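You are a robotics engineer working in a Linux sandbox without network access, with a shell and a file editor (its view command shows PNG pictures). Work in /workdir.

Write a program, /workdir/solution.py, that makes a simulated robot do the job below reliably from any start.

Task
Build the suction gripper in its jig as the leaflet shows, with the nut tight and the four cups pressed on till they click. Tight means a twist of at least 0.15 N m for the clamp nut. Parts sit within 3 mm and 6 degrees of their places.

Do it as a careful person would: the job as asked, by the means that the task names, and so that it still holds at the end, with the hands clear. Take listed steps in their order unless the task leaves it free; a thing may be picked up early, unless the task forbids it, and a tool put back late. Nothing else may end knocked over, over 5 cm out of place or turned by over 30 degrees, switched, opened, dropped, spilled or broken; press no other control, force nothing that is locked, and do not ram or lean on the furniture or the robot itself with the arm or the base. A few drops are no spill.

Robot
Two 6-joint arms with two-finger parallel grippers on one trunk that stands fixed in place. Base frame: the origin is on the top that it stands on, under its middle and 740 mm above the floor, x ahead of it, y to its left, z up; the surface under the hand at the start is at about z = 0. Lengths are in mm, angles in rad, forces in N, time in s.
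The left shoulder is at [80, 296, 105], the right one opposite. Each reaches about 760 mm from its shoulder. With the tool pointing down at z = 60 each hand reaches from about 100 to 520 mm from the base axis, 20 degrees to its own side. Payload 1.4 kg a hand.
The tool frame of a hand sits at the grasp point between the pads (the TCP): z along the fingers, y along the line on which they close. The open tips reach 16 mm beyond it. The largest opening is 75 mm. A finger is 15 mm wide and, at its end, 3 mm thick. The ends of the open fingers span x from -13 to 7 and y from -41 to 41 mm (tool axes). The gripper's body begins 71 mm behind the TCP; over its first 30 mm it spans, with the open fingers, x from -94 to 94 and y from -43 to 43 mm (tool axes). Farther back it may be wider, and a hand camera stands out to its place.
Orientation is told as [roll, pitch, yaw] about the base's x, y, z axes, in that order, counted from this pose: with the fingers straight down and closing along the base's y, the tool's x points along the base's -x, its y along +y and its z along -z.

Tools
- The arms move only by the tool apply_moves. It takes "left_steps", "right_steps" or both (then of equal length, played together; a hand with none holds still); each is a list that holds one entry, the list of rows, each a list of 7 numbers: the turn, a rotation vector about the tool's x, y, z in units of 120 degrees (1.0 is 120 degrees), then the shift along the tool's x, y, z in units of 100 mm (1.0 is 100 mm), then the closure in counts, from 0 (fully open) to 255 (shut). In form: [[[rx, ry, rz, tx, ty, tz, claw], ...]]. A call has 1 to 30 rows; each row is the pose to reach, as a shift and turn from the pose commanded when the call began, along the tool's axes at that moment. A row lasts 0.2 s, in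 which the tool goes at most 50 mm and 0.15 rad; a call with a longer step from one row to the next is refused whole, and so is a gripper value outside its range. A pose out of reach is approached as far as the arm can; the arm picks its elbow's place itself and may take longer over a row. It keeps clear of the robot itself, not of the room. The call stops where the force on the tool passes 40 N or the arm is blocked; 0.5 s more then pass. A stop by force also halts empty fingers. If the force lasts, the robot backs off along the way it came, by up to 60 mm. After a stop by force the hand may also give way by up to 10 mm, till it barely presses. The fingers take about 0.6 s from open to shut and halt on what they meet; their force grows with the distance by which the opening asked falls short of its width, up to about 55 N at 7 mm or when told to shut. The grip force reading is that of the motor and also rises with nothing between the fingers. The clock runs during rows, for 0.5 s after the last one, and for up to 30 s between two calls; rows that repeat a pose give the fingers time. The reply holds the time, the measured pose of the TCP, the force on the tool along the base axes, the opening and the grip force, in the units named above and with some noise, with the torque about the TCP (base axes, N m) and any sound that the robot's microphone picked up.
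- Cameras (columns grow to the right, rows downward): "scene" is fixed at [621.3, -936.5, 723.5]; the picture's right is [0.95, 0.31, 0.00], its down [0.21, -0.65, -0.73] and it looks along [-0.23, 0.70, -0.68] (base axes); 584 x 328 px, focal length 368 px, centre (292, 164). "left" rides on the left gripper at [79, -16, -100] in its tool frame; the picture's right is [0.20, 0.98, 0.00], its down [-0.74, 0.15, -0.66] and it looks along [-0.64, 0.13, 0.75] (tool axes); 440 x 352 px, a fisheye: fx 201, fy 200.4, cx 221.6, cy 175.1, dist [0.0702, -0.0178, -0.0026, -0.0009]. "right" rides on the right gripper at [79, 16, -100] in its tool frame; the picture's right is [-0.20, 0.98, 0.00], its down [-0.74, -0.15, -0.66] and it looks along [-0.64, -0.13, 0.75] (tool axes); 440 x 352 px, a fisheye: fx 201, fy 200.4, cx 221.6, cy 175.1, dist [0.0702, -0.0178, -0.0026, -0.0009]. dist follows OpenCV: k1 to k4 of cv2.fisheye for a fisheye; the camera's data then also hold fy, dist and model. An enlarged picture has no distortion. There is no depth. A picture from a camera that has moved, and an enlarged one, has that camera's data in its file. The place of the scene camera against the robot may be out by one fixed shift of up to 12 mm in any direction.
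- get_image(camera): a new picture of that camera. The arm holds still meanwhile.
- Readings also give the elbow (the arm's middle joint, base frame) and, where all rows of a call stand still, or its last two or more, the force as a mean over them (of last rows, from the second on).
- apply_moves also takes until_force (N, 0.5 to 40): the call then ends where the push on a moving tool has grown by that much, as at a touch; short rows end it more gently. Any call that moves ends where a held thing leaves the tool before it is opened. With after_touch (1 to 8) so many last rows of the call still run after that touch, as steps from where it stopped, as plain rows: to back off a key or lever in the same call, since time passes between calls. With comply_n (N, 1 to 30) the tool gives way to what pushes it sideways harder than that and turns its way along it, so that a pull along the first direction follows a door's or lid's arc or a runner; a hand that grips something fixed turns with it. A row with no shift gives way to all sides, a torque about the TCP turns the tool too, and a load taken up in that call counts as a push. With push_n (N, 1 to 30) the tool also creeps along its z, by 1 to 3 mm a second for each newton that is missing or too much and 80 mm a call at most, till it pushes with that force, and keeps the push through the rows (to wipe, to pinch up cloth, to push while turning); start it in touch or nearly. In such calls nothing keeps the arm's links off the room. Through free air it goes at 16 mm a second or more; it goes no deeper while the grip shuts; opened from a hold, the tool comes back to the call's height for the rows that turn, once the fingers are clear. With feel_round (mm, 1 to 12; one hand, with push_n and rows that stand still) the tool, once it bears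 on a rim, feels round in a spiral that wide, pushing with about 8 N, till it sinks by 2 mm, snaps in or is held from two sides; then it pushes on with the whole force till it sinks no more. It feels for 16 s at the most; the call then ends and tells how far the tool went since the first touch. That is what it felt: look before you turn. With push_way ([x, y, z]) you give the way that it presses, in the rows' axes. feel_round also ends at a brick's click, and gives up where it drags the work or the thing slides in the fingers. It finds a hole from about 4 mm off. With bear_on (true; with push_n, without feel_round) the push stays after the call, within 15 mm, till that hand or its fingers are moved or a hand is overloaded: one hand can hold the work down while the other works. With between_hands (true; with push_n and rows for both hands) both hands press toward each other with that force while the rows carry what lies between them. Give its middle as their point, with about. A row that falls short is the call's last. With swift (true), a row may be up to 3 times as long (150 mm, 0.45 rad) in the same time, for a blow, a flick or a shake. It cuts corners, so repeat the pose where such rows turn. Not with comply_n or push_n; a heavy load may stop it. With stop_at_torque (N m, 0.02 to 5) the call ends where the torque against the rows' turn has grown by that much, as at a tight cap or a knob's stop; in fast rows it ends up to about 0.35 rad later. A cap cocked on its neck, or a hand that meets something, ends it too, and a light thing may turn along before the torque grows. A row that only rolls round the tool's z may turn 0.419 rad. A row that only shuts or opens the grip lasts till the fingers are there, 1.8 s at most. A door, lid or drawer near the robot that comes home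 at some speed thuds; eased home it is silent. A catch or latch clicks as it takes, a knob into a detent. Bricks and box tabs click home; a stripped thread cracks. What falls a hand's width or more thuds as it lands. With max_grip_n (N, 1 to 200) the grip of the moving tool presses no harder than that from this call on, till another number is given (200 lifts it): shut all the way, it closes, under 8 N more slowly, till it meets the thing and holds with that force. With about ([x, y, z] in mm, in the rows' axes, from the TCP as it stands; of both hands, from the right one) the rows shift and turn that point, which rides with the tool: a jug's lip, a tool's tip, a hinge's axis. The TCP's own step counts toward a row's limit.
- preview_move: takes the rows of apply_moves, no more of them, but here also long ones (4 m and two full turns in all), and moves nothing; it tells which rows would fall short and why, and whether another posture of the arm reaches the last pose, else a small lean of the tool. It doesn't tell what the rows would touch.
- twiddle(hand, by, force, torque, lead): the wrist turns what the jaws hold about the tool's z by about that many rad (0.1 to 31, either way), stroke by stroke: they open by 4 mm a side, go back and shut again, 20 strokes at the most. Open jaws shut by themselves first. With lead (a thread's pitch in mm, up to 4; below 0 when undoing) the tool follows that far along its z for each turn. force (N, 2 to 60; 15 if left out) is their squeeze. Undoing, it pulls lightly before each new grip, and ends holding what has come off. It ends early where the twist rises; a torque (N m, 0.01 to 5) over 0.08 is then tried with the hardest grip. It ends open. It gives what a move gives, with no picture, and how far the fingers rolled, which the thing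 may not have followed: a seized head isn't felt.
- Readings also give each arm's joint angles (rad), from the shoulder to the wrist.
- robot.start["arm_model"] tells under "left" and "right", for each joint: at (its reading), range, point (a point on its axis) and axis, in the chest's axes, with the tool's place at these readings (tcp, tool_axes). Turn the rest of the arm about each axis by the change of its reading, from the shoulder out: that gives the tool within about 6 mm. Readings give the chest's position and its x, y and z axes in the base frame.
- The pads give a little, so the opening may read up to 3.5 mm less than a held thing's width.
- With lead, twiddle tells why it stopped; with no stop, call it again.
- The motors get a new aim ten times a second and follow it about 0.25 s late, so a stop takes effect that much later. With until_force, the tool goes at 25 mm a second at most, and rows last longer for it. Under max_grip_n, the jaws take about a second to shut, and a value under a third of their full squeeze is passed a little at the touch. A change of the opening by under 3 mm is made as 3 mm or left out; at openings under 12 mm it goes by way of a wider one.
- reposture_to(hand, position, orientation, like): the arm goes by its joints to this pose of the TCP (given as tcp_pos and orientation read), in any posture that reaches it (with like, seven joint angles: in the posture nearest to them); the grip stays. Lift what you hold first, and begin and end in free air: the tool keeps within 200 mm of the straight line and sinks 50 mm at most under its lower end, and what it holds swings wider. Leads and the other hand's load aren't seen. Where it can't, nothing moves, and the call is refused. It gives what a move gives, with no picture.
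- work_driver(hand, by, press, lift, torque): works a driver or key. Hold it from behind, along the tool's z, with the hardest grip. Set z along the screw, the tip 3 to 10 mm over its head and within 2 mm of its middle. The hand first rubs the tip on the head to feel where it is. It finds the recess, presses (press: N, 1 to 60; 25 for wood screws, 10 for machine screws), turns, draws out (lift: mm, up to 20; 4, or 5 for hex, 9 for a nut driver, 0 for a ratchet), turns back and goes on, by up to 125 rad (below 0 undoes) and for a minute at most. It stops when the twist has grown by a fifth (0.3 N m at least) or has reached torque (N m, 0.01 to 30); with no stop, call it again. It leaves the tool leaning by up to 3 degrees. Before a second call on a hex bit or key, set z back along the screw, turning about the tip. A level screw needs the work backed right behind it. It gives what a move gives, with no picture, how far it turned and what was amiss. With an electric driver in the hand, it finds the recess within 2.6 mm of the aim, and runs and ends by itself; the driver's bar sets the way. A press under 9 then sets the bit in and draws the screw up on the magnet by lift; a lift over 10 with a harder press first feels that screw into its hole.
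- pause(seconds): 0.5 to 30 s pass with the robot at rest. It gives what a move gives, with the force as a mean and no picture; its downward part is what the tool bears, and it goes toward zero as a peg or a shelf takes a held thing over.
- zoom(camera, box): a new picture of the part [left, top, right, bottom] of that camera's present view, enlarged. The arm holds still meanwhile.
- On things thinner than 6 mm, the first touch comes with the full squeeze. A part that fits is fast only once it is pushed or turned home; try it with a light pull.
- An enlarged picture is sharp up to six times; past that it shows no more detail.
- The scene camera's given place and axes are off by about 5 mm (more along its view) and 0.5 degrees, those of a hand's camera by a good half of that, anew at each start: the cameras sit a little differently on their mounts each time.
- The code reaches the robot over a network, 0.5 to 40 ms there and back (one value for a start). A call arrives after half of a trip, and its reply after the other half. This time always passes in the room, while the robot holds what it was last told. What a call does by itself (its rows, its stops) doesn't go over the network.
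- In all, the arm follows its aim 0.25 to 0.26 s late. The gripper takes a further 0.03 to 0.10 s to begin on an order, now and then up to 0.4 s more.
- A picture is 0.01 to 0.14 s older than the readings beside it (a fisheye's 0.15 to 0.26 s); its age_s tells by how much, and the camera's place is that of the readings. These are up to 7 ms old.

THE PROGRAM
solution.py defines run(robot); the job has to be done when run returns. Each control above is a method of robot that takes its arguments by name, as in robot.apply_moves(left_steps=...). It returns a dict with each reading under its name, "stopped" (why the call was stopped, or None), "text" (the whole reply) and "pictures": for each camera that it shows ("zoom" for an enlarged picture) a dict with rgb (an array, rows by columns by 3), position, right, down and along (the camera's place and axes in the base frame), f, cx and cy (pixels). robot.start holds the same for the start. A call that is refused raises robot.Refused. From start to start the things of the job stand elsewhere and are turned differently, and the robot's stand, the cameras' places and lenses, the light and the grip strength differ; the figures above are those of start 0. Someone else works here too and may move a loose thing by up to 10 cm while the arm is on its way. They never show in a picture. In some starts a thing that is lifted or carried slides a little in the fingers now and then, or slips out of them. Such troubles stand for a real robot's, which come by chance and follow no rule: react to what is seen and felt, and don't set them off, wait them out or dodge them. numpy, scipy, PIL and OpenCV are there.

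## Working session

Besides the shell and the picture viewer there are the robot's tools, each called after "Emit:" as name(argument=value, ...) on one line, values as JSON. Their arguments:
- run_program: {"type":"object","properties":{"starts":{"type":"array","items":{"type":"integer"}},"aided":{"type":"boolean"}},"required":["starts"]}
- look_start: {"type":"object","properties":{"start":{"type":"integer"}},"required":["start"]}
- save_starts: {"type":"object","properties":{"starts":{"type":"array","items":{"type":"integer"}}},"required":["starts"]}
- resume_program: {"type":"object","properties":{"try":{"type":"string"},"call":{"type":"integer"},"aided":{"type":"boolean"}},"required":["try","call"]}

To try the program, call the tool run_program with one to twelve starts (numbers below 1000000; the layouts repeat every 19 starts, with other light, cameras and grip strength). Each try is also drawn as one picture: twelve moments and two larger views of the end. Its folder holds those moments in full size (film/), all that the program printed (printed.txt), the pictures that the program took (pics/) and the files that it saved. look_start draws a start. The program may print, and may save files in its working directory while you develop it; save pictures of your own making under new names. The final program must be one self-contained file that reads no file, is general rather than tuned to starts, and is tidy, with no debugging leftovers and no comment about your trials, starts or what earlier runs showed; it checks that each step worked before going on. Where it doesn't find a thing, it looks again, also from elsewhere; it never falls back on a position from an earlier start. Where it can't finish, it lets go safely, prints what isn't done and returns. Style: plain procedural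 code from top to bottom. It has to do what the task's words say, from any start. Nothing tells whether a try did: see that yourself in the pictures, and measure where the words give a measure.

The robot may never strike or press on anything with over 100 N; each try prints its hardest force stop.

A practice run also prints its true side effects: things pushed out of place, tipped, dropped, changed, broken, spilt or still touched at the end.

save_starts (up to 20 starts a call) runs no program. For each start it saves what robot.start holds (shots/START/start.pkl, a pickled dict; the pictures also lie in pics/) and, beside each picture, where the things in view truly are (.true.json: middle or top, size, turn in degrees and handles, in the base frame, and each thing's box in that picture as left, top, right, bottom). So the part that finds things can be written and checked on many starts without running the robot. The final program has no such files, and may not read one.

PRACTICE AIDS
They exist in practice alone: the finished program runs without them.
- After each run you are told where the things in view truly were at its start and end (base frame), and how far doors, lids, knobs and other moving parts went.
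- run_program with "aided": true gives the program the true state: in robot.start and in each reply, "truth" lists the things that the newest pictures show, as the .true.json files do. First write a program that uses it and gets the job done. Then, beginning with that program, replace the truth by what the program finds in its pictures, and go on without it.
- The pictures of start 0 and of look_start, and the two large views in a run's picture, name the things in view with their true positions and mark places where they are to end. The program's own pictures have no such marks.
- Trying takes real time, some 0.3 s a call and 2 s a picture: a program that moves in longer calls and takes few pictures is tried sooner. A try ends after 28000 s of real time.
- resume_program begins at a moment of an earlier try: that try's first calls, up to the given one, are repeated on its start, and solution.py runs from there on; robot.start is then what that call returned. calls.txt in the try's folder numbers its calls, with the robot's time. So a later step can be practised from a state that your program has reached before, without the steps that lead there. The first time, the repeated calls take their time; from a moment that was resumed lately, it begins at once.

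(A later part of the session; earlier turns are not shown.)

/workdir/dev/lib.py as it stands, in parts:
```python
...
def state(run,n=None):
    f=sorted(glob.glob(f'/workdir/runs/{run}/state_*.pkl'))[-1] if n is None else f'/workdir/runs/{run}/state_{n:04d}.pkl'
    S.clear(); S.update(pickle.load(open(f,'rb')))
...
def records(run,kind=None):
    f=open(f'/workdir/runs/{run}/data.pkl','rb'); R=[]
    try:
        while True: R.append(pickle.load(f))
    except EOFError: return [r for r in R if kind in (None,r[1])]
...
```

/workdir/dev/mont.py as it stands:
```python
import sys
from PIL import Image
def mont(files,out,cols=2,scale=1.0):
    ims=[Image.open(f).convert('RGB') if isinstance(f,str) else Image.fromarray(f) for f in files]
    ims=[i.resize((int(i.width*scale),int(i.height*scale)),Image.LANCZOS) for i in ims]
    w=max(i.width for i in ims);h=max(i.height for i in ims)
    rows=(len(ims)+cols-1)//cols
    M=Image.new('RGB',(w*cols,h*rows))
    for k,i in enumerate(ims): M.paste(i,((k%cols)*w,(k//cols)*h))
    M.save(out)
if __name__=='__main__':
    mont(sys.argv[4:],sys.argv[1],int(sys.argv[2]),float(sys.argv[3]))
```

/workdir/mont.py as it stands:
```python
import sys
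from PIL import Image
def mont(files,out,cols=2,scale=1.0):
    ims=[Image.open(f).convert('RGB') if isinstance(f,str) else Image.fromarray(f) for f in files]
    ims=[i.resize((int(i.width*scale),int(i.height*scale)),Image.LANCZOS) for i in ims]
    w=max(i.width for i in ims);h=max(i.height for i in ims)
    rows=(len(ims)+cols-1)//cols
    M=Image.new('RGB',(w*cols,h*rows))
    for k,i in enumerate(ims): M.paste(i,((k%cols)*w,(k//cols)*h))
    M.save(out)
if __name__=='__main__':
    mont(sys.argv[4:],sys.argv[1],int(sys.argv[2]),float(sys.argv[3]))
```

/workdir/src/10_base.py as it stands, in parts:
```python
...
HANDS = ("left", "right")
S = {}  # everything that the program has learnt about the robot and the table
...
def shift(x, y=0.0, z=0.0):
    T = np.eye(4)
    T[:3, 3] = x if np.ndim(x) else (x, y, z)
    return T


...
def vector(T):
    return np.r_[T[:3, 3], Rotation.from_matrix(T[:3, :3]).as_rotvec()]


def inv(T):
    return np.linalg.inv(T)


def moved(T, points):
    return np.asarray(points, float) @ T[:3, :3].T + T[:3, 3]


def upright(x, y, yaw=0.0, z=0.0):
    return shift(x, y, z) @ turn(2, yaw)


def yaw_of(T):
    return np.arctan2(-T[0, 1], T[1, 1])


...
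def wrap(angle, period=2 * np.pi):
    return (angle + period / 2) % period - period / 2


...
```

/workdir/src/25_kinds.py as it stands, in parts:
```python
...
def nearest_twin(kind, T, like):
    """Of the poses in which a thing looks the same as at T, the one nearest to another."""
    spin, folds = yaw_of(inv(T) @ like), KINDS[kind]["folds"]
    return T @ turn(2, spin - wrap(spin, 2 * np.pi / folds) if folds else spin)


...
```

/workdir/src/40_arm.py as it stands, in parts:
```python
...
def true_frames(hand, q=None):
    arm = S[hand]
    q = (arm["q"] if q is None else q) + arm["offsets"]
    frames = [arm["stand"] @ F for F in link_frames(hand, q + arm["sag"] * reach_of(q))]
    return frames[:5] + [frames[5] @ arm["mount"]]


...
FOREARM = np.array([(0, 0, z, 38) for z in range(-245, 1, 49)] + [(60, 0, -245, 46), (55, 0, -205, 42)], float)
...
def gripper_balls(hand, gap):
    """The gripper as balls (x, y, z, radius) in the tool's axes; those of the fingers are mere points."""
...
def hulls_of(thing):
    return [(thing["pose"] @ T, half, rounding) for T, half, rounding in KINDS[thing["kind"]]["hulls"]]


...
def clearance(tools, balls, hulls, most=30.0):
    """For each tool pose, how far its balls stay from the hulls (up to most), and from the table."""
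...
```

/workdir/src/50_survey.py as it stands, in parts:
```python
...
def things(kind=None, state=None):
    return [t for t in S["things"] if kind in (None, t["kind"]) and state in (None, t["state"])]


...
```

```bash
cd /workdir && cat dev/lib.py | head -80; ls runs/045_start244/ runs/045_start244/film; sed -n 135,141p runs/045_start244/log.txt | cut -c1-200; grep -n "" runs/045_start244/calls.txt | sed -n '150,153p;688,692p' | cut -c1-250
```

```text
import glob,pickle,json,sys,os,time
for _f in sorted(glob.glob('/workdir/src/*.py')): exec(compile(open(_f).read(),_f,'exec'))
def log(*a): print(*a)
def show(*a): pass
def data(*a): pass
def milli(T): return vector(T) * [1, 1, 1, 1000, 1000, 1000]
from PIL import Image
sys.path.insert(0,'/workdir/dev')
from mont import mont
np.set_printoptions(precision=2,suppress=True,linewidth=200)
for _h,_y in (('left',300),('right',-300)): S.setdefault(_h,{})['base']=np.array([60,_y,105.])
def loadpic(f):
    p=json.load(open(f[:-4]+'.json')); p['rgb']=np.array(Image.open(f).convert('RGB')); return prepared(p)
def gam(im): return (255*(im/255.)**0.65).astype(np.uint8)
def overlay(p,bodies,others=(),k=2):
    im=cv2.resize(gam(p['rgb']),None,fx=k,fy=k,interpolation=cv2.INTER_CUBIC)
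    for i,(sh,T) in enumerate(bodies):
        pts,n,ch=outline(p,sh,T,list(others)+[b for j,b in enumerate(bodies) if j!=i],2000,True)
        if not len(pts): continue
        uv=pixels(p,moved(T,pts)); off,st=matches(p,uv,n,None,2.5)
        for u,o,s in zip(uv,off,st):
            cv2.circle(im,tuple((((u+.5)*k-.5)*16).round().astype(int)),20,(0,255,0) if abs(o)<1.2 and s>1.8 else (255,0,255),-1,cv2.LINE_AA,4)
    return im
def readT(r,h):
    T=np.eye(4); T[:3,:3]=Rotation.from_euler('xyz',r[h+'_orientation']).as_matrix()
    return shift(r[h+'_tcp_pos'])@T@DOWN
def cost(views,reach=3):
    tot=0;n=0
    for p,sh,T,others in views:
        pts,nr,ch=outline(p,sh,T,others,2000)
        if not len(pts): continue
        off,st=matches(p,pixels(p,moved(T,pts)),nr,ch,reach)
        tot+=np.sum(np.where(st>1.5,1-np.exp(-(off/(reach/2.5))**2),1)); n+=len(pts)
    return tot/n
def descend(f,x,steps,rounds=6,shrink=.6):
    x=np.array(x,float); steps=np.array(steps,float)*np.ones(len(x)); best=f(x)
    for r in range(rounds):
        for i in range(len(x)):
            if not steps[i]: continue
            for s in (1,-1):
                moved_=False
                while True:
                    y=x.copy(); y[i]+=s*steps[i]; c=f(y)
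                    if c<best: best,x,moved_=c,y,True
                    else: break
                if moved_: break
        steps*=shrink
    return x,best
def rawpic(f):
    p=json.load(open(f[:-4]+'.json')); p['rgb']=np.array(Image.open(f).convert('RGB')); return p
class Replay:
    """gives back the pictures of a run from call n on"""
    def __init__(m,run,n): m.files=[f for f in sorted(glob.glob(f'/workdir/runs/{run}/pics/*.png')) if int(os.path.basename(f).split('_')[0])>=n]
    def get_image(m,camera): return dict(pictures={camera:rawpic(m.files.pop(0))})
    def zoom(m,**k): return dict(pictures=dict(zoom=rawpic(m.files.pop(0))))
def state(run,n=None):
    f=sorted(glob.glob(f'/workdir/runs/{run}/state_*.pkl'))[-1] if n is None else f'/workdir/runs/{run}/state_{n:04d}.pkl'
    S.clear(); S.update(pickle.load(open(f,'rb')))
def moment(run,call,hand=None):
    """S as it was when that call's picture was taken, and the picture"""
    n,light=pickle.load(open(f'/workdir/runs/{run}/meta_{call:04d}.pkl','rb')); S.clear(); S.update(light)
    f=[f for f in sorted(glob.glob(f'/workdir/runs/{run}/pics/*.png'),key=lambda f:int(os.path.basename(f).split('_')[0])) if not os.path.basename(f).startswith('000')][n-1]
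    p=prepared(rawpic(f)); hand=hand or S['working']
    if hand!='scene': p['pose']=tool_at(hand)@S[hand]['lens']
    return p
def records(run,kind=None):
    f=open(f'/workdir/runs/{run}/data.pkl','rb'); R=[]
    try:
        while True: R.append(pickle.load(f))
    except EOFError: return [r for r in R if kind in (None,r[1])]
from scipy.spatial import cKDTree
def pts_of(sh): E=np.vstack([s['edges'] for s in sh]); return E[:,:3]-E[:,12:]*[0,0,1]
def fit_dims(make,x0,sd,views,reaches=(6,5,4,3,3,2.5)):
    """views: [picture, T, hiding, spread]; refines T in place, returns params"""
    x=np.array(x0,float); sd=np.ones(len(x))*sd; x0=x.copy()
    for reach in reaches:
        sh=make(*x); E=pts_of(sh); tree=cKDTree(E)
        dE=[]
        for i in range(len(x)):
            y=x.copy(); y[i]+=1e-5; dE.append((pts_of(make(*y))-E)/1e-5)
runs/045_start244/:
calls.txt
data.pkl
film
film.png
log.txt
meta_0005.pkl
meta_0006.pkl
meta_0007.pkl
meta_0008.pkl
meta_0009.pkl
meta_0010.pkl
meta_0011.pkl
meta_0012.pkl
meta_0013.pkl
meta_0014.pkl
meta_0015.pkl
meta_0016.pkl
meta_0017.pkl
meta_0020.pkl
meta_0021.pkl
meta_0022.pkl
meta_0023.pkl
meta_0024.pkl
meta_0025.pkl
meta_0026.pkl
meta_0027.pkl
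meta_0028.pkl
meta_0029.pkl
meta_0030.pkl
meta_0031.pkl
meta_0032.pkl
meta_0035.pkl
meta_0038.pkl
meta_0040.pkl
meta_0041.pkl
meta_0043.pkl
meta_0044.pkl
meta_0046.pkl
meta_0047.pkl
meta_0049.pkl
meta_0050.pkl
meta_0052.pkl
meta_0055.pkl
meta_0057.pkl
meta_0059.pkl
meta_0061.pkl
meta_0063.pkl
meta_0067.pkl
meta_0068.pkl
meta_0071.pkl
meta_0072.pkl
meta_0074.pkl
meta_0075.pkl
meta_0078.pkl
meta_0079.pkl
meta_0082.pkl
meta_0084.pkl
meta_0086.pkl
meta_0089.pkl
meta_0090.pkl
meta_0092.pkl
meta_0094.pkl
meta_0095.pkl
meta_0098.pkl
meta_0099.pkl
meta_0102.pkl
meta_0105.pkl
meta_0106.pkl
meta_0108.pkl
meta_0109.pkl
meta_0112.pkl
meta_0115.pkl
meta_0116.pkl
meta_0119.pkl
meta_0120.pkl
meta_0121.pkl
meta_0123.pkl
meta_0124.pkl
meta_0126.pkl
meta_0129.pkl
meta_0132.pkl
meta_0133.pkl
meta_0135.pkl
meta_0137.pkl
meta_0139.pkl
meta_0143.pkl
meta_0145.pkl
meta_0147.pkl
meta_0148.pkl
meta_0150.pkl
meta_0156.pkl
meta_0159.pkl
meta_0162.pkl
meta_0165.pkl
meta_0168.pkl
meta_0171.pkl
meta_0172.pkl
meta_0178.pkl
meta_0179.pkl
meta_0182.pkl
meta_0183.pkl
meta_0187.pkl
meta_0188.pkl
meta_0199.pkl
meta_0206.pkl
meta_0212.pkl
meta_0219.pkl
meta_0221.pkl
meta_0222.pkl
meta_0233.pkl
meta_0238.pkl
meta_0241.pkl
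meta_0248.pkl
meta_0250.pkl
meta_0251.pkl
meta_0259.pkl
meta_0263.pkl
meta_0265.pkl
meta_0271.pkl
meta_0274.pkl
meta_0275.pkl
meta_0286.pkl
meta_0290.pkl
meta_0297.pkl
meta_0299.pkl
meta_0300.pkl
meta_0312.pkl
meta_0319.pkl
meta_0326.pkl
meta_0328.pkl
meta_0329.pkl
meta_0333.pkl
meta_0342.pkl
meta_0347.pkl
meta_0353.pkl
meta_0355.pkl
meta_0361.pkl
meta_0363.pkl
meta_0364.pkl
meta_0367.pkl
meta_0375.pkl
meta_0378.pkl
meta_0379.pkl
meta_0383.pkl
meta_0392.pkl
meta_0394.pkl
meta_0395.pkl
meta_0398.pkl
meta_0406.pkl
meta_0413.pkl
meta_0418.pkl
meta_0424.pkl
meta_0426.pkl
meta_0427.pkl
meta_0430.pkl
meta_0439.pkl
meta_0445.pkl
meta_0450.pkl
meta_0456.pkl
meta_0458.pkl
meta_0459.pkl
meta_0462.pkl
meta_0469.pkl
meta_0476.pkl
meta_0477.pkl
meta_0480.pkl
meta_0487.pkl
meta_0490.pkl
meta_0494.pkl
meta_0577.pkl
meta_0579.pkl
meta_0580.pkl
meta_0583.pkl
meta_0590.pkl
meta_0595.pkl
meta_0600.pkl
meta_0606.pkl
meta_0613.pkl
meta_0615.pkl
meta_0616.pkl
meta_0619.pkl
meta_0626.pkl
meta_0631.pkl
meta_0638.pkl
meta_0640.pkl
meta_0641.pkl
meta_0645.pkl
meta_0654.pkl
meta_0658.pkl
meta_0660.pkl
meta_0666.pkl
meta_0672.pkl
meta_0673.pkl
meta_0676.pkl
meta_0683.pkl
meta_0698.pkl
meta_0699.pkl
meta_0707.pkl
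meta_0717.pkl
meta_0718.pkl
meta_0727.pkl
meta_0739.pkl
meta_0740.pkl
meta_0754.pkl
meta_0763.pkl
meta_0764.pkl
meta_0775.pkl
pics
printed.txt
solution.py
state_0183.pkl
state_0196.pkl
state_0219.pkl
state_0231.pkl
state_0248.pkl
state_0257.pkl
state_0271.pkl
state_0284.pkl
state_0297.pkl
state_0309.pkl
state_0326.pkl
state_0339.pkl
state_0361.pkl
state_0404.pkl
state_0424.pkl
state_0437.pkl
state_0456.pkl
state_0467.pkl
state_0485.pkl
state_0577.pkl
state_0588.pkl
state_0613.pkl
state_0624.pkl
state_0638.pkl
state_0652.pkl
state_0666.pkl
state_0681.pkl
state_0705.pkl
state_0725.pkl
state_0751.pkl
state_0773.pkl
state_0782.pkl
v0063_lens.jpg
v0086_lens.jpg
v0188_hub.jpg
v0188_measure_hub.jpg
v0199_aim_hub.jpg
v0206_aim_hub.jpg
v0212_aim_hub.jpg
v0219_inspect_hub.jpg
v0222_measure_stem.jpg
v0222_stem.jpg
v0233_aim_stem.jpg
v0238_aim_stem.jpg
v0241_aim_stem.jpg
v0248_inspect_stem.jpg
v0251_measure_stem.jpg
v0251_stem.jpg
v0259_aim_stem.jpg
v0263_aim_stem.jpg
v0265_aim_stem.jpg
v0271_inspect_stem.jpg
v0275_measure_stem.jpg
v0275_stem.jpg
v0286_aim_stem.jpg
v0290_aim_stem.jpg
v0297_inspect_stem.jpg
v0300_measure_stem.jpg
v0300_stem.jpg
v0312_aim_stem.jpg
v0319_aim_stem.jpg
v0326_inspect_stem.jpg
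v0329_long_arm.jpg
v0329_measure_long_arm.jpg
v0333_long_arm.jpg
v0333_measure_long_arm.jpg
v0342_aim_long_arm.jpg
v0347_aim_long_arm.jpg
v0353_aim_long_arm.jpg
v0355_aim_long_arm.jpg
v0361_inspect_long_arm.jpg
v0364_measure_short_arm.jpg
v0364_short_arm.jpg
v0367_measure_short_arm.jpg
v0367_short_arm.jpg
v0375_short_arm.jpg
v0379_measure_short_arm.jpg
v0379_short_arm.jpg
v0383_measure_short_arm.jpg
v0383_short_arm.jpg
v0395_measure_short_arm.jpg
v0395_short_arm.jpg
v0398_measure_short_arm.jpg
v0398_short_arm.jpg
v0406_aim_short_arm.jpg
v0413_aim_short_arm.jpg
v0418_aim_short_arm.jpg
v0424_inspect_short_arm.jpg
v0427_ejector.jpg
v0427_measure_ejector.jpg
v0430_ejector.jpg
v0430_measure_ejector.jpg
v0439_aim_ejector.jpg
v0445_aim_ejector.jpg
v0450_aim_ejector.jpg
v0456_inspect_ejector.jpg
v0459_measure_nut.jpg
v0459_nut.jpg
v0462_measure_nut.jpg
v0462_nut.jpg
v0477_measure_nut.jpg
v0477_nut.jpg
v0480_measure_nut.jpg
v0480_nut.jpg
v0487_aim_nut.jpg
v0490_aim_nut.jpg
v0494_aim_nut.jpg
v0577_inspect_nut.jpg
v0580_measure_spring.jpg
v0580_spring.jpg
v0583_measure_spring.jpg
v0583_spring.jpg
v0590_aim_spring.jpg
v0595_aim_spring.jpg
v0600_aim_spring.jpg
v0606_aim_spring.jpg
v0613_inspect_spring.jpg
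v0616_measure_spring.jpg
v0616_spring.jpg
v0619_measure_spring.jpg
v0619_spring.jpg
v0626_aim_spring.jpg
v0631_aim_spring.jpg
v0638_inspect_spring.jpg
v0641_measure_spring.jpg
v0641_spring.jpg
v0645_measure_spring.jpg
v0645_spring.jpg
v0654_aim_spring.jpg
v0658_aim_spring.jpg
v0660_aim_spring.jpg
v0666_inspect_spring.jpg
v0673_measure_spring.jpg
v0673_spring.jpg
v0676_measure_spring.jpg
v0676_spring.jpg
v0699_measure_spring.jpg
v0699_spring.jpg
v0718_measure_spring.jpg
v0718_spring.jpg
v0740_measure_spring.jpg
v0740_spring.jpg
v0764_measure_spring.jpg
v0764_spring.jpg

runs/045_start244/film:
00_0s.png
01_51s.png
02_94s.png
03_165s.png
04_262s.png
05_367s.png
06_562s.png
07_732s.png
08_908s.png
09_1120s.png
10_1308s.png
11_1571s.png
 206  254 #147 stock left spring [(0.45, 0.33, 272, 46, 0)]
 207  254 #148    close-up spring 1.08 [271.16  45.82] 0
 207  254 #148 add spring [271.16  45.82   0.  ] -157.5633936609764
 210  258 #150 search left [456.56  31.53  15.  ] 99 55 ['spring']
 210  258 #150 stock left spring []
 212  261 #151 HEARD the left forearm leant on something, up to 24 N stops so far: 1 stopped in row 14 (left hand): the arm was blocked; the commanded pose is now the measured one
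 218  273 #156 search right [ 706.78 -226.71   15.  ] 48 53 ['spring']
150:150 257.6 s zoom
151:151 261.0 s apply_moves
152:152 262.1 s pause
153:153 265.5 s apply_moves
688:688 1325.1 s reposture_to
689:689 1329.7 s apply_moves
690:690 1330.8 s pause
691:691 1332.7 s apply_moves
692:692 1333.8 s pause
```

```bash
cd /workdir && cat > /tmp/a.py <<'E'
exec(open('/workdir/dev/lib.py').read())
run='045_start244'
state(run,782)
print('rest',S['left']['rest'],S['right']['rest'])
w=things('wall')[0]['pose']; print(vector(w))
R=records(run,'send')
for r in R:
    if r[0] in (151,689,691,693,713,714,734,736,781,783):
        q=r[4]; F=true_frames('left',q)
        print(r[0],r[2],'q',q,'aim',r[3][-1],'elbow',F[1][:3,3],'wrist',F[2][:3,3],'tcp',F[5][:3,3],'F',r[5])
        pts=moved(F[2],FOREARM[:,:3]); print('   wall y of forearm',moved(inv(w),pts)[:,1]+FOREARM[:,3], 'tool',(moved(inv(w)@F[5],gripper_balls('left',75)[:,:3])[:,1]).max())
E
python3 /tmp/a.py; python3 dev/mont.py /tmp/m.png 2 1.0 runs/045_start244/film/04_262s.png runs/045_start244/film/11_1571s.png runs/045_start244/film/01_51s.png runs/045_start244/film/09_1120s.png
```

```text
rest [2.2  0.2  1.25 1.45 0.   0.  ] [-1.5   0.2   1.25  1.45  0.    0.  ]
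[805.94 123.14   0.     0.     0.    -0.84]
151 left q [ 0.48  0.16  1.24  1.4   0.07 -0.57] aim [1.5  0.2  1.25 1.45 0.   0.  ] elbow [103.68 324.11 363.34] wrist [308.35 429.9  466.01] tcp [366.2  426.33 232.95] F [-1.6  0.3  0.3]
   wall y of forearm [-359.13 -312.49 -265.86 -219.22 -172.58 -125.95 -340.78 -307.57] tool -54.87141608343178
689 left q [0.44 0.17 1.41 1.36 0.01 0.01] aim [ 0.65  0.2   1.38  1.32 -0.    0.  ] elbow [107.44 323.04 362.85] wrist [329.74 426.93 421.27] tcp [337.02 435.71 180.96] F [-1.2 -3.9 -0.5]
   wall y of forearm [-346.36 -299.5  -252.64 -205.77 -158.91 -112.05 -338.7  -304.42] tool -55.32737207873612
691 left q [ 0.53  0.15  1.4   1.46 -0.01  0.01] aim [2.2  0.2  1.25 1.45 0.   0.  ] elbow [100.14 325.36 363.73] wrist [311.09 446.63 430.21] tcp [303.17 449.75 189.8 ] F [-2.8 -0.8 -0.8]
   wall y of forearm [-352.13 -304.25 -256.36 -208.48 -160.59 -112.7  -342.57 -307.61] tool -69.45214063456206
693 left q [ 0.6   0.15  1.39  1.49 -0.   -0.  ] aim [2.2  0.2  1.25 1.45 0.   0.  ] elbow [ 96.75 328.41 363.92] wrist [297.53 464.   434.1 ] tcp [287.52 463.41 193.74] F [-0.9  0.5  0.3]
   wall y of forearm [-353.52 -305.05 -256.57 -208.09 -159.61 -111.14 -343.04 -307.67] tool -73.81498000327498
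713 left q [ 0.65  0.07  1.6   1.19 -0.02 -0.07] aim [ 0.68  0.09  1.59  1.19 -0.01 -0.05] elbow [ 78.55 318.6  366.09] wrist [277.9  468.81 402.44] tcp [297.89 490.94 163.73] F [-4.5 -8.3 -4.6]
   wall y of forearm [-365.42 -316.84 -268.25 -219.67 -171.08 -122.49 -363.13 -326.99] tool -64.70184417152028
714 left q [ 0.67  0.07  1.6   1.21 -0.02 -0.06] aim [2.2  0.2  1.25 1.45 0.   0.  ] elbow [ 77.45 318.99 366.13] wrist [272.87 474.06 403.46] tcp [289.06 494.58 164.33] F [-1.3  0.8  0. ]
   wall y of forearm [-366.19 -317.5  -268.8  -220.11 -171.41 -122.71 -363.68 -327.47] tool -68.57769746643373
734 left q [0.7  0.08 1.43 1.3  0.02 0.02] aim [2.2  0.2  1.25 1.45 0.   0.  ] elbow [ 79.98 322.15 365.85] wrist [265.38 475.75 441.07] tcp [296.06 503.37 204.04] F [-3.5 -0.2 -1.8]
   wall y of forearm [-371.44 -322.58 -273.72 -224.86 -176.   -127.14 -359.69 -324.11] tool -59.37352181378951
736 left q [ 0.52  0.13  1.38  1.32  0.04 -0.  ] aim [-0.68  0.6   1.09  1.27  0.03 -0.02] elbow [ 94.84 321.79 364.61] wrist [303.8  439.66 442.48] tcp [339.46 458.49 205.29] F [-4.4 -1.5 -1.7]
   wall y of forearm [-361.22 -313.53 -265.84 -218.16 -170.47 -122.78 -348.89 -314.33] tool -49.61002781289636
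781 left q [ 0.59  0.08  1.6   1.19 -0.   -0.01] aim [ 0.7   0.12  1.56  1.19 -0.   -0.02] elbow [ 82.33 318.15 365.88] wrist [290.89 455.97 399.58] tcp [311.53 475.22 160.67] F [-2.1  0.5 -0.1]
   wall y of forearm [-362.33 -314.15 -265.98 -217.8  -169.63 -121.45 -360.62 -324.77] tool -59.20272953454945
783 left q [ 0.65  0.08  1.59  1.24 -0.01 -0.01] aim [2.2  0.2  1.25 1.45 0.   0.  ] elbow [ 79.69 319.49 365.99] wrist [278.75 469.67 403.96] tcp [290.58 485.64 164.22] F [-1.9 -0.2 -0.2]
   wall y of forearm [-364.37 -315.75 -267.13 -218.51 -169.9  -121.28 -361.69 -325.55] tool -67.70615171203906
```

View /tmp/m.png

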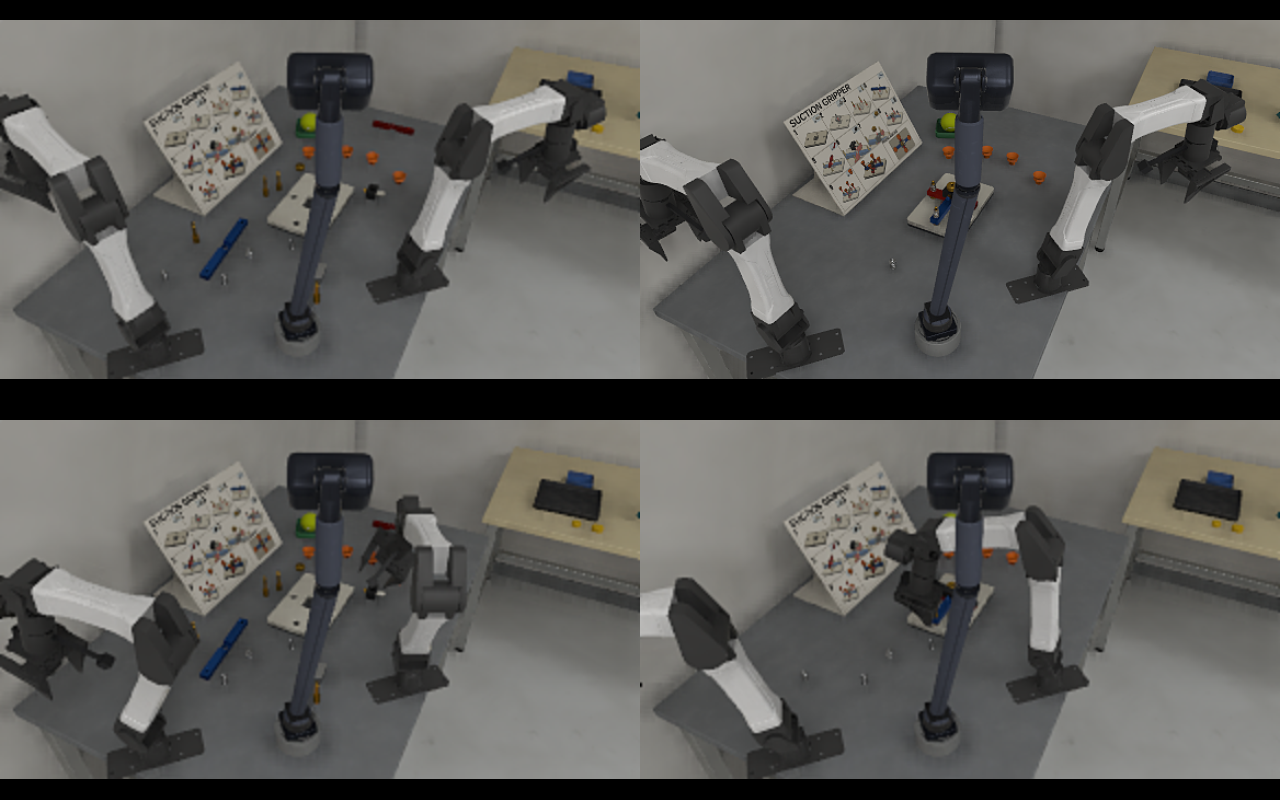

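```bash
cd /workdir && cat > /tmp/a.py <<'E'
exec(open('/workdir/dev/lib.py').read())
run='045_start244'
state(run,782)
w=things('wall')[0]; L=things('leaflet')[0]['pose']; jig=S['jig']['pose']
print('wall',vector(w['pose']),'leaflet',vector(L),'jig',vector(jig))
new=upright(L[0,3],L[1,3],yaw_of(nearest_twin('jig',jig,L)))@shift(0,110)
print(vector(new), 'wall from jig',moved(inv(new),jig[:3,3]))
R=records(run,'send')
for r in R:
    if r[0] in (151,689,691,693,713,714,734,736,781,783):
        q=r[4]; F=true_frames('left',q)
        print(r[0],[round(clearance(F[5][None],gripper_balls('left',75),hulls_of(dict(w,pose=P)),99.)[0][0]) for P in (w['pose'],new)])
import glob
for d in sorted(glob.glob('/workdir/runs/04[35]_start*')):
    try: state(os.path.basename(d))
    except Exception as e: print(d,'none'); continue
    if not things('wall'): continue
    w=things('wall')[0]; L=things('leaflet')[0]['pose']; jig=S['jig']['pose']
    new=upright(L[0,3],L[1,3],yaw_of(nearest_twin('jig',jig,L)))@shift(0,110)
    print(os.path.basename(d),int(d.split('start')[1])%19,'yaw',round(np.degrees(yaw_of(new)),1),round(np.degrees(yaw_of(w['pose'])),1),'leaf yaw',round(np.degrees(wrap(yaw_of(L)-yaw_of(new)))),'jig',moved(inv(new),jig[:3,3])[:2].round(),'old',moved(inv(w['pose']),jig[:3,3])[1].round(),'bases',[round(moved(inv(new),S[h]['base'])[1]) for h in HANDS], 'origin',round(moved(inv(new),np.zeros(3))[1]))
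E
python3 /tmp/a.py
```

```text
wall [805.94 123.14   0.     0.     0.    -0.84] leaflet [715.67  41.37   0.     0.     0.    -0.82] jig [ 397.29 -164.9     0.      0.      0.      2.36]
[793.01 119.59   0.     0.     0.    -0.78] wall from jig [ -81.38 -480.53    0.  ]
151 [41, 1]
689 [41, -3]
691 [55, 9]
693 [60, 12]
713 [51, 1]
714 [55, 5]
734 [45, -5]
736 [36, -10]
781 [45, -3]
783 [54, 4]
043_start214 5 yaw 135.3 135.3 leaf yaw 63 jig [49. -3.] old -3.0 bases [-155, 271] origin 100
043_start215 6 yaw -45.5 -45.5 leaf yaw 2 jig [  50. -430.] old -426.0 bases [-357, -777] origin -610
043_start216 7 yaw -45.0 -42.3 leaf yaw -2 jig [  31. -435.] old -436.0 bases [-294, -718] origin -548
043_start217 8 yaw -44.8 -43.7 leaf yaw -4 jig [  98. -454.] old -468.0 bases [-314, -739] origin -569
043_start218 9 yaw -45.4 -45.4 leaf yaw -1 jig [  74. -458.] old -458.0 bases [-392, -813] origin -645
043_start220 11 yaw -45.6 -45.6 leaf yaw -1 jig [  41. -454.] old -451.0 bases [-329, -748] origin -581
043_start221 12 yaw -45.0 -45.0 leaf yaw 8 jig [  -9. -443.] old -443.0 bases [-351, -775] origin -605
043_start222 13 yaw -44.9 -44.9 leaf yaw -1 jig [ -19. -436.] old -439.0 bases [-288, -713] origin -543
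043_start223 14 yaw -45.2 -45.2 leaf yaw 0 jig [ -58. -448.] old -446.0 bases [-326, -750] origin -580
043_start224 15 yaw -89.8 -89.8 leaf yaw 1 jig [ -56. -471.] old -465.0 bases [-676, -678] origin -737
043_start225 16 yaw -45.2 -45.2 leaf yaw -3 jig [ -51. -464.] old -455.0 bases [-366, -789] origin -620
045_start233 5 yaw -44.8 -44.8 leaf yaw 0 jig [ -10. -424.] old -433.0 bases [-290, -715] origin -545
045_start234 6 yaw -44.6 -44.6 leaf yaw 2 jig [  50. -427.] old -436.0 bases [-341, -768] origin -597
045_start239 11 yaw -44.5 -44.5 leaf yaw -2 jig [  39. -455.] old -457.0 bases [-332, -759] origin -588
045_start244 16 yaw -44.7 -47.9 leaf yaw -2 jig [ -81. -481.] old -496.0 bases [-387, -814] origin -643
```

```bash
cd /workdir && for d in runs/04[1-5]_start*; do a=$(grep -m1 "add leaflet" $d/log.txt | sed 's/  */ /g' | cut -d' ' -f4,7-11 | cut -c1-50); n=$(grep -c "  leaflet " $d/log.txt); an=$(grep -m1 "anchor" $d/log.txt | sed 's/  */ /g' | cut -d' ' -f5-12); echo "$(basename $d) $a n=$n $an"; done; sed -n 1,60p src/60_plan.py; grep -n "def match_print" -A28 src/35_find.py
```

```text
041_start198 #36 [534.14 128.06 0. ] -48.406791805751205 n=12 
041_start202 #38 [623.44 106.73 0. ] -43.454581329455266 n=3 anchor [ 3.38 -21.99 0. 0. 0. -27.19]
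041_start205 #18 [623.93 190.05 0. ] -91.54189398481687 n=2 
041_start206 #18 [691.31 47.58 0. ] -46.89786811581239 n=11 
042_start209 #18 [601.55 -14.81 0. ] -43.82704426042662 n=5 
042_start210 #16 [527.28 184.46 0. ] -47.12514863972264 n=4 
042_start211 #41 [568.29 71.69 0. ] -40.85670629933451 n=0 
042_start213 #17 [655.36 -0.84 0. ] -46.0350578975407 n=7 
043_start214 #39 [ 463.45 -162.46 0. ] n=0 
043_start215 #14 [556.99 141.3 0. ] -43.45674640800266 n=10 
043_start216 #38 [567.62 51.16 0. ] -47.47543297403733 n=4 anchor [-12.09 -20.23 0. 0. 0. 47.24] [
043_start217 #44 [536.22 131.01 0. ] -48.566050322855084 n=11 anchor [-11.13 -9.41 0. 0. 0. 20.65] [
043_start218 #17 [622.22 131.17 0. ] -46.804352847410826 n=2 
043_start220 #20 [584.28 71.56 0. ] -47.290826427452046 n=7 
043_start221 #19 [599.84 100.23 0. ] -37.43014596336435 n=0 
043_start222 #19 [598.43 19.41 0. ] -45.26457696100398 n=8 
043_start223 #19 [645.13 16.3 0. ] -44.697856454923716 n=6 
043_start224 #18 [620.11 193.29 0. ] -88.59480780653215 n=1 
043_start225 #19 [669.54 36.52 0. ] -47.52488850316311 n=14 
044_start214 #39 [613.03 20.79 -0. ] -44.77259437187294 n=5 anchor [-15.05 -4.86 0. 0. 0. 5.62] [
044_start215 #14 [558.64 150.23 -0. ] -43.820807921684136 n=3 
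044_start217 #44 [535.96 135.98 0. ] -47.72613020021206 n=0 anchor [-10.61 -10.06 0. 0. 0. 20.47] [
044_start220 #19 [588.58 75.19 -0. ] -47.34253540201558 n=3 
045_start233 #18 [593.43 36.03 0. ] -45.989955950766266 n=4 
045_start234 #19 [556.77 146.94 0. ] -42.32311389324157 n=11 
045_start239 #19 [588.16 94.41 -0. ] -46.227024047401116 n=12 
045_start244 #38 [724.27 49.46 0. ] -46.795593383450964 n=1 anchor [ 23.54 11.73 0. 0. 0. -57.02]


# ------------------------------------------------------- choosing how to hold

PAD = np.array([-0.5, 0, 7.0])  # the middle of the pads' grip, in the tool's axes
TIP = np.array([4.0, 0, 15.0])
ALL_ROUND = np.radians(np.arange(0, 360, 15))
TILTS = np.radians([0, 12, 24, 35, 45, 52])
# the tilt (degrees) and the loss of depth of grips for hard places, and of those on round parts at the end of the arm's reach
STRETCHES = [(-12, 0), (-24, 0), (-36, 0), (-24, 6), (-12, 6), (0, 6), (12, 6), (24, 6), (36, 6), (48, 6), (53, 6)]
FARTHEST = list(itertools.product((55, 56, 57, 58, 59, 60, 62, 65), (6, 9)))

FIRM, SNUG = (2, 1, 4, 0.015, 0.04, 0.02), (0.6, 0.4, 3, 0.005, 0.01, 0.005)

# width: between the pads; holds: the points to grip; spare: points to grip where those can't be reached;
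# headings: where the fingers' back edges may point; play: how far a part may shift and turn in the fingers;
# entry: how far above its seat it first meets what takes it; keys: the points that have to meet their mates;
# holes: where the fingertips can catch it to draw it nearer.
GRIPS = {
    "hub": dict(width=14, holds=[(0, 0, 42)], spare=[(0, 0, 52)], headings=ALL_ROUND, play=(2, 1, 4, 0.015, 0.04, 0.07),
                entry=12.5, keys=[(25, 25, 0), (-25, -25, 0)]),
    "stem": dict(width=10, holds=[(0, 0, 42)], spare=[(0, 0, 55)], headings=ALL_ROUND, play=FIRM, entry=12.5, keys=[(0, 0, 0)]),
    "long arm": dict(width=24, holds=[(-23, 0, 13), (23, 0, 13)], headings=[0, np.pi], play=(2, 1, 4, 0.015, 0.06, 0.02),
                     entry=49, keys=[(95, 0, 0), (-95, 0, 0)], holes=[(95, 0, 13), (-95, 0, 13)]),
    "short arm": dict(width=24, holds=[(0, y, 13) for y in (-32, -26, 26, 32)], headings=[np.pi / 2, -np.pi / 2],
                      play=(2, 1, 4, 0.015, 0.06, 0.02), entry=49, keys=[(0, 60, 0), (0, -60, 0)], holes=[(0, 60, 13), (0, -60, 13)]),
    "ejector": dict(width=48, holds=[(0, 0, 14)], headings=[0, np.pi], play=FIRM, entry=31, keys=[(0, 17, 0), (0, -17, 0)],
                    holes=[(0, 0, 19)]),
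    "nut": dict(width=30, holds=[(0, 0, 14)], spare=[(0, 0, 9)], headings=ALL_ROUND, play=SNUG, entry=9, keys=[(0, 0, 0)],
                holes=[(0, 0, 16)]),
    "spring": dict(width=16, holds=[(0, 0, 15)], spare=[(0, 0, 21)], headings=ALL_ROUND, play=SNUG, entry=33, keys=[(0, 0, 0)]),
    "cup": dict(width=40, squeeze=18, give=12, holds=[(0, 0, 22)], spare=[(0, 0, 18), (0, 0, 28), (0, 0, 31)], headings=ALL_ROUND,
                play=(2, 1.5, 3, 0.07, 0.1, 0.02), entry=9, keys=[(0, 0, 0)], holes=[(0, 0, 26)]),
}


def wide_gap(kind):
    return min(GRIPS[kind]["width"] + 17, 75)


def narrow_gap(kind):
    return GRIPS[kind]["width"] + 9


def grasp_at(hold, headings, tilt, loss):
    """Tool poses in a part's axes; loss says how much less deep the part sits between the pads."""
    return shift(*hold) @ turn(2, headings) @ turn(1, -tilt) @ DOWN @ shift(-PAD - [0, 0, loss])


def grasps(kind):
    """Tool poses on a standing part, as (class, turn about the part's axis); how awkward each class is; and which are plain.

    A round part is held alike from all sides, so one class has them all. Only a plain grip will do for seating a part.
    """
    about, poses, awkward = GRIPS[kind], [], []
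    groups = [[heading] for heading in about["headings"]] if KINDS[kind]["folds"] else [about["headings"]]
    plain = [(hold, tilt, 0) for hold in about["holds"] for tilt in TILTS]
    rare = [(hold, np.radians(tilt), loss) for hold in about["holds"] + about.get("spare", [])
            for tilt, loss in STRETCHES + FARTHEST * ("spare" in about)]
    for (hold, tilt, loss), headings in itertools.product(plain + rare, groups):
158:def match_print(picture, mask, T, reach):
159-    """Slides the leaflet's print over a picture; returns how well it matches at best, and the leaflet's pose there."""
160-    def spots(spare):
161-        return np.stack(np.meshgrid(np.arange(-210 - spare, 211 + spare, 5), np.arange(-spare, 301 + spare, 5), 0), -1)[:, :, 0]
162-
163-    x, y, _ = np.moveaxis(spots(0), -1, 0)
164-    model = ridges_of(np.float32(sum(ink * (x > a) * (x < b) * (y > c) * (y < d) for a, b, c, d, ink in PRINT)) / 3, 1.5)
165-    model, uv = model / norm(model.ravel()), pixels(picture, moved(T @ SHEET, spots(reach)))
166-    seen = shrunk(sampled(mask, uv), 1)
167-    window = ridges_of(5 * sampled(tint_map(picture, "dark", 1), uv), 1.5) * seen
168-    power = (cv2.matchTemplate(window ** 2, np.ones_like(model), cv2.TM_CCORR) + 20) * (cv2.matchTemplate(seen, model ** 2, cv2.TM_CCORR) + 0.5)
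169-    _, merit, _, place = cv2.minMaxLoc(cv2.matchTemplate(window, model, cv2.TM_CCORR) / np.sqrt(power / 1.5))
170-    middle, there = moved(T @ SHEET, [[0, 150, 0], [*(5 * np.array(place) - reach + [0, 150]), 0]])
171-    return merit, shift(at_height(picture, pixels(picture, there), middle[2]) - middle) @ T
172-
173-
174-def settle_on_table(picture, kind, T, hiding, reach, sureness, thorough=False):
175-    """Fits a thing that rests on a level surface and lies within reach (mm) of T; returns its pose and how well it fits."""
176-    if kind == "spring":
177-        return fit_coil(picture, T, hiding)
178-    lean = 0.03 if is_lying(T) else sureness / 800
179-    spread = [2 * reach, 2 * reach, sureness, lean, lean, 0.3 if KINDS[kind]["folds"] or is_lying(T) else 1e-4]
180-    starts = [T, T @ turn(2, np.pi)] if kind == "ejector" else [T]  # its dark body alone doesn't tell which way round it is
181-    best = T, 0.0
182-    for x, y in ((0, 0), (1, 0), (-1, 0), (0, 1), (0, -1)):
183-        for P in shift(x * reach, y * reach) @ np.array(starts):
184-            fit = fit_pose([picture], KINDS[kind]["shape"], P, spread, hiding, narrowing(picture, kind, P, reach),
185-                           shift(moved(P, KINDS[kind]["middle"])))
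186-            best = max(best, fit[:2], key=lambda fit: fit[1])
```

```bash
cd /workdir && sed -n 60,200p src/60_plan.py; cat src/75_fasten.py
```

```text
    for (hold, tilt, loss), headings in itertools.product(plain + rare, groups):
        poses.append(grasp_at(hold, headings, tilt, loss))
        awkward.append(((tilt - 0.21) / 0.3) ** 2 + norm(np.array(hold[:2])) / 30 + loss + abs(hold[2] - about["holds"][0][2]) / 8)
    return np.array(poses), np.array(awkward), np.arange(len(poses)) < len(plain) * len(groups)


def clears_table(kind, tools):
    lowest = clearance(tools.reshape(-1, 4, 4), gripper_balls(S["main"], wide_gap(kind)), [])[1]
    return (lowest.reshape(tools.shape[:-2]) > 1.5) & (tools[..., 2, 2] < -0.42)


def fallen_grasps(kind, rest):
    """The same for a part that has fallen over; any grip is plain that keeps clear of the table and of the part's wider end."""
    about, headings = GRIPS[kind], ALL_ROUND[::12 if is_lying(rest) else 2]
    choices = list(itertools.product(about["holds"] + about["spare"], np.radians(np.arange(-178, 180, 4)), (0, 3, 6)))
    poses = np.array([grasp_at(hold, headings, tilt, loss) for hold, tilt, loss in choices])
    room, _ = clearance(poses[:, 0], gripper_balls(S["main"], about["width"] + 2), KINDS[kind]["hulls"])
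    able = (room > 0) & clears_table(kind, rest @ poses).any(1)
    return poses[able], np.array([0.5 * loss for _, _, loss in choices])[able], able[able]


def effort(hand, tools, gap, hulls, rise=0.0):
    """How hard it is to put the open gripper at each pose, coming from rise (mm) above; inf where it can't be done."""
    flat = tools.reshape(-1, 4, 4)
    q, cost = angles_for(hand, flat), np.full(len(flat), np.inf)
    able = np.flatnonzero(in_range(q, 0.02) & in_range(angles_for(hand, backed(flat, rise))) & (flat[:, 2, 2] < -0.4))
    balls, rooms, own = gripper_balls(hand, gap), np.full(len(flat), 20.0), np.full(len(flat), 20.0)
    for height in (0, 25, 55):
        if len(able):
            poses = backed(flat[able], height)
            room, lowest = clearance(poses, balls, hulls, 20.0)
            angles = angles_for(hand, poses)
            own[able] = np.minimum(own[able], own_room(hand, np.where(np.isnan(angles), q[able], angles), gap))
            rooms[able] = np.minimum(rooms[able], room)
            able = able[(rooms[able] > 1.5) & (own[able] > -4) & (lowest > 1.2)]
    strain = 1.5 * q[able, 4] ** 2 + 0.15 * q[able, 5] ** 2 + 3 * np.maximum(1 - q[able, 2], 0) + 2 * np.maximum(q[able, 2] - 2.3, 0)
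    cost[able] = strain + 5 * np.exp(-np.minimum(rooms, own + 1.5)[able] / 5) + 6 * np.maximum(-own[able], 0)
    return cost.reshape(tools.shape[:-2])


def can_press(hand, tools, force):
    """Whether the arm may be ordered so far beyond each pose that it presses down with a force."""
    q = np.nan_to_num(angles_for(hand, tools.reshape(-1, 4, 4)))
    orders = q - force * np.array([jacobian(hand, one)[2] for one in q]) / STIFFNESS
    return (in_range(orders, -0.03) & (own_room(hand, orders, 40) > 0)).reshape(tools.shape[:-2])


def seating_effort(thing, tools):
    """How hard it is for the main hand to seat a part with the tool at each pose."""
    main, kind = S["main"], thing["kind"]
    cost = effort(main, tools, narrow_gap(kind), surroundings(main, [thing]), GRIPS[kind]["entry"] + 12)
    if kind == "nut":
        cost[tools[..., 2, 2] > -0.995] = np.inf  # the hand has to turn it about its own axis
    if kind == "cup":
        cost[~can_press(main, tools, 30)] = np.inf
    return cost


def table_room(points):
    """How far points lie inside that part of the table, round the jig, which is surely not near its edge."""
    local = moved(inv(things("wall")[0]["pose"]), np.vstack([S["jig"]["pose"][:3, 3], points]))
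    return np.minimum(local[1:, 1] + 740, 480 - np.abs(local[1:, 0] - local[0, 0]))


def resting_places(thing, count, rest):
    """Poses on free parts of the table at which a part can be set down for a new grip, and how cramped each is."""
    poses = np.array([upright(*place) for place in S["dice"].uniform([60, -560, -np.pi], [520, 560, np.pi], (40 * count, 3))])
    reach = norm(poses[:, :2, 3] - S[S["main"]]["base"][:2])
    poses = poses[(table_room(poses[:, :3, 3]) > 0) & (reach > 170) & (reach < 500)]
    room, _ = clearance(poses, load_balls(thing["kind"], rest), all_hulls([thing]), 40.0)
    poses, room = poses[room > 14], room[room > 14]
    return poses[:count] @ rest, 2 * np.exp(-room[:count] / 20)


def righting_effort(hand, thing, tools):
    """For each grip on a fallen part: how hard it is to set it down so that it stands, or lies if it was upside down; and where."""
    kind = thing["kind"]
    leans = np.outer((0, 0.1, 0.2, 0.3) if is_lying(thing["pose"]) else (1.5, 1.7, 1.85), (1, -1)).ravel()
    tips = np.array([tipped(kind, lean) for lean in leans])
    choice = clears_table(kind, tips[:, None] @ tools).argmax(0)
    poses, tight = resting_places(thing, 150, tips[0])
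    places = poses[:, None] @ inv(tips[0]) @ tips[choice]
    cost = effort(hand, places @ tools, wide_gap(kind), surroundings(hand, [thing])) + 2 * tight[:, None] + choice // 2
    return cost.min(0), list(places[cost.argmin(0), np.arange(len(tools))])


def plan(thing, seat, ignored=()):
    """The first step of the best way to bring a part to its seat, by way of the table if need be; with no seat, to move it aside.

    Returns the hand, the tool's pose on the part, and where to set it down (None for the seat); or None.
    """
    kind, rest = thing["kind"], rest_of(thing["kind"], thing["pose"])
    tools, awkward, plain = fallen_grasps(kind, rest) if lean_of(rest) else grasps(kind)
    hulls, onward, places = {hand: surroundings(hand, [thing, *ignored]) for hand in HANDS}, {}, {}
    taking = {hand: effort(hand, on_table(kind, thing["pose"]) @ tools, wide_gap(kind), hulls[hand])
              + thing["failures"].count(hand) * S["dice"].uniform(0.5, 3, tools.shape[:2]) for hand in HANDS}
    able = np.any([taking[hand].min(1) < np.inf for hand in HANDS], axis=0)
    if not able.any():
        log("plan", kind, thing["pose"][:2, 3], "no grip")  # dev
        return None
    useful = plain | able
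    tools, awkward, plain, taking = tools[useful], awkward[useful], plain[useful], {hand: taking[hand][useful] for hand in HANDS}
    for hand in HANDS:
        onward[hand], places[hand] = np.full(len(tools), np.inf), [None] * len(tools)
        if lean_of(rest):
            onward[hand], places[hand] = righting_effort(hand, thing, tools[:, 0])
        elif hand == S["main"] and seat is not None:
            onward[hand][plain] = seating_effort(thing, twins(kind, seat)[:, None] @ tools[plain, 0]).min(0)
        onward[hand] += awkward
    if min((taking[hand].min(1) + onward[hand]).min() for hand in HANDS) > 5:
        poses, tight = resting_places(thing, 60 if KINDS[kind]["folds"] or is_lying(rest) else 25, rest)
        resting = {hand: effort(hand, poses[:, None, None] @ tools, wide_gap(kind), hulls[hand]).min(2) for hand in HANDS}
        for _ in range(3 if len(poses) else 0):
            ahead = tight + (0 if seat is None else 3 + np.min([(resting[hand] + onward[hand]).min(1) for hand in HANDS], axis=0))
            for hand in HANDS:
                through = resting[hand] + ahead[:, None] + 0.3 * awkward
                for k in np.flatnonzero(through.min(0) < onward[hand]):
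                    onward[hand][k], places[hand][k] = through[:, k].min(), poses[through[:, k].argmin()]
    totals = {hand: taking[hand] + onward[hand][:, None] for hand in HANDS}
    hand = min(HANDS, key=lambda hand: totals[hand].min())
    k, side = np.unravel_index(totals[hand].argmin(), totals[hand].shape)
    log("plan", kind, thing["pose"][:2, 3], hand, "cost", round(totals[hand].min(), 1), "tilt", round(np.degrees(np.pi - lean_of(thing["pose"] @ tools[k, side]))), "to", None if places[hand][k] is None else places[hand][k][:2, 3], *(["FALLEN", round(np.degrees(lean_of(rest))), "->", round(np.degrees(lean_of(places[hand][k])))] if lean_of(rest) else []))  # dev
    return (hand, tools[k, side], places[hand][k]) if totals[hand].min() < np.inf else None


# ---------------------------------------------------------- the nut, the cups

PITCH = 1.25


def circle(hand, seat, height, drop=0.0):
    """Joint angles that take the upright tool clockwise round the nut, as far as the wrist allows."""
    way = seat[:2, 3] - S[hand]["base"][:2]
    turns, hold = np.linspace(-2, 2, 33), GRIPS["nut"]["holds"][0][2]
    tools = np.array([upright(*seat[:2, 3], np.arctan2(way[1], way[0]) - a, seat[2, 3] + hold + height - drop * a / 4)
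                      @ DOWN @ shift(-PAD + [1.5, 0, 0]) for a in turns])
    path = angles_for(hand, tools)
    room, _ = clearance(tools, gripper_balls(hand, 45), surroundings(hand, things(state="built") + [S["jig"]]))
    return path[in_range(path, 0.05) & (room > 5)]


def twist_home(hand):
    """Twists the nut with over twice what is asked. Returns whether it stands still under that."""
    arm = S[hand]
    set_gap(hand, 0)
    for _ in range(14):
        q = arm["q"]
        order = q + bearing(hand, PAD, [0, 0, 0], -620)
        send(hand, [*np.linspace(q, order, 3), *[order] * 4])
        log("   twist", (arm["q"] - q) * 1000, arm["torque"], arm["gap"])  # dev
        tight = abs(arm["q"][5] - q[5]) < 0.012 and abs(arm["torque"][2]) > 0.2 and holding(hand)
        if tight or arm["q"][5] > 1.9:
            break
    send(hand, [arm["q"]] * 2)
    return tight


def tighten(hand, seat):
    """Screws the held nut down, stroke by stroke. Returns whether it is tight."""
    arm, height, snug = S[hand], THREAD, False
    for _ in range(20):
        if snug and twist_home(hand):
            return True
        set_gap(hand, 0, 18)
        if not holding(hand):
            return False
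        path, heading, before = circle(hand, seat, height + 0.5, PITCH * 4 / (2 * np.pi)), yaw_of(tool_at(hand)), len(S["heard"])
        follow(hand, np.vstack([arm["q"], path[path[:, 5] > arm["q"][5] + 0.05]]), lead=bearing(hand, PAD, [0, 0, -2]), stop_at_torque=0.2)
        height = max(height - PITCH * ((heading - yaw_of(tool_at(hand)) + 0.3) % (2 * np.pi) - 0.3) / (2 * np.pi), 0)
        snug = "torque grew" in S["heard"][before:] or height == 0
        log("   stroke", round(height, 1), snug, arm["gap"], moved(inv(seat) @ tool_at(hand), PAD), arm["torque"])  # dev
        if not snug or arm["q"][5] > 1.3:
            set_gap(hand, 42)
            path = circle(hand, seat, height + 0.5)[::-1]
            follow(hand, np.vstack([arm["q"], path[path[:, 5] < arm["q"][5]]]))
    return False


def press_home(hand, since):
    """Pushes the held cup down, harder each time. Returns whether it has clicked."""
    arm = S[hand]
    for push in (19, 26, 32, 36):
        q = arm["q"]
        down = q + lag(q, SHOULDER) + bearing(hand, arm["grip"][:3, 3], [0, 0, -push])
        send(hand, [*np.linspace(q, down, 4)[1:], down, down, *np.linspace(down, q, 3)[1:], q])
        if re.search("snap|click", S["heard"][since:]):
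            return True
    return False
```

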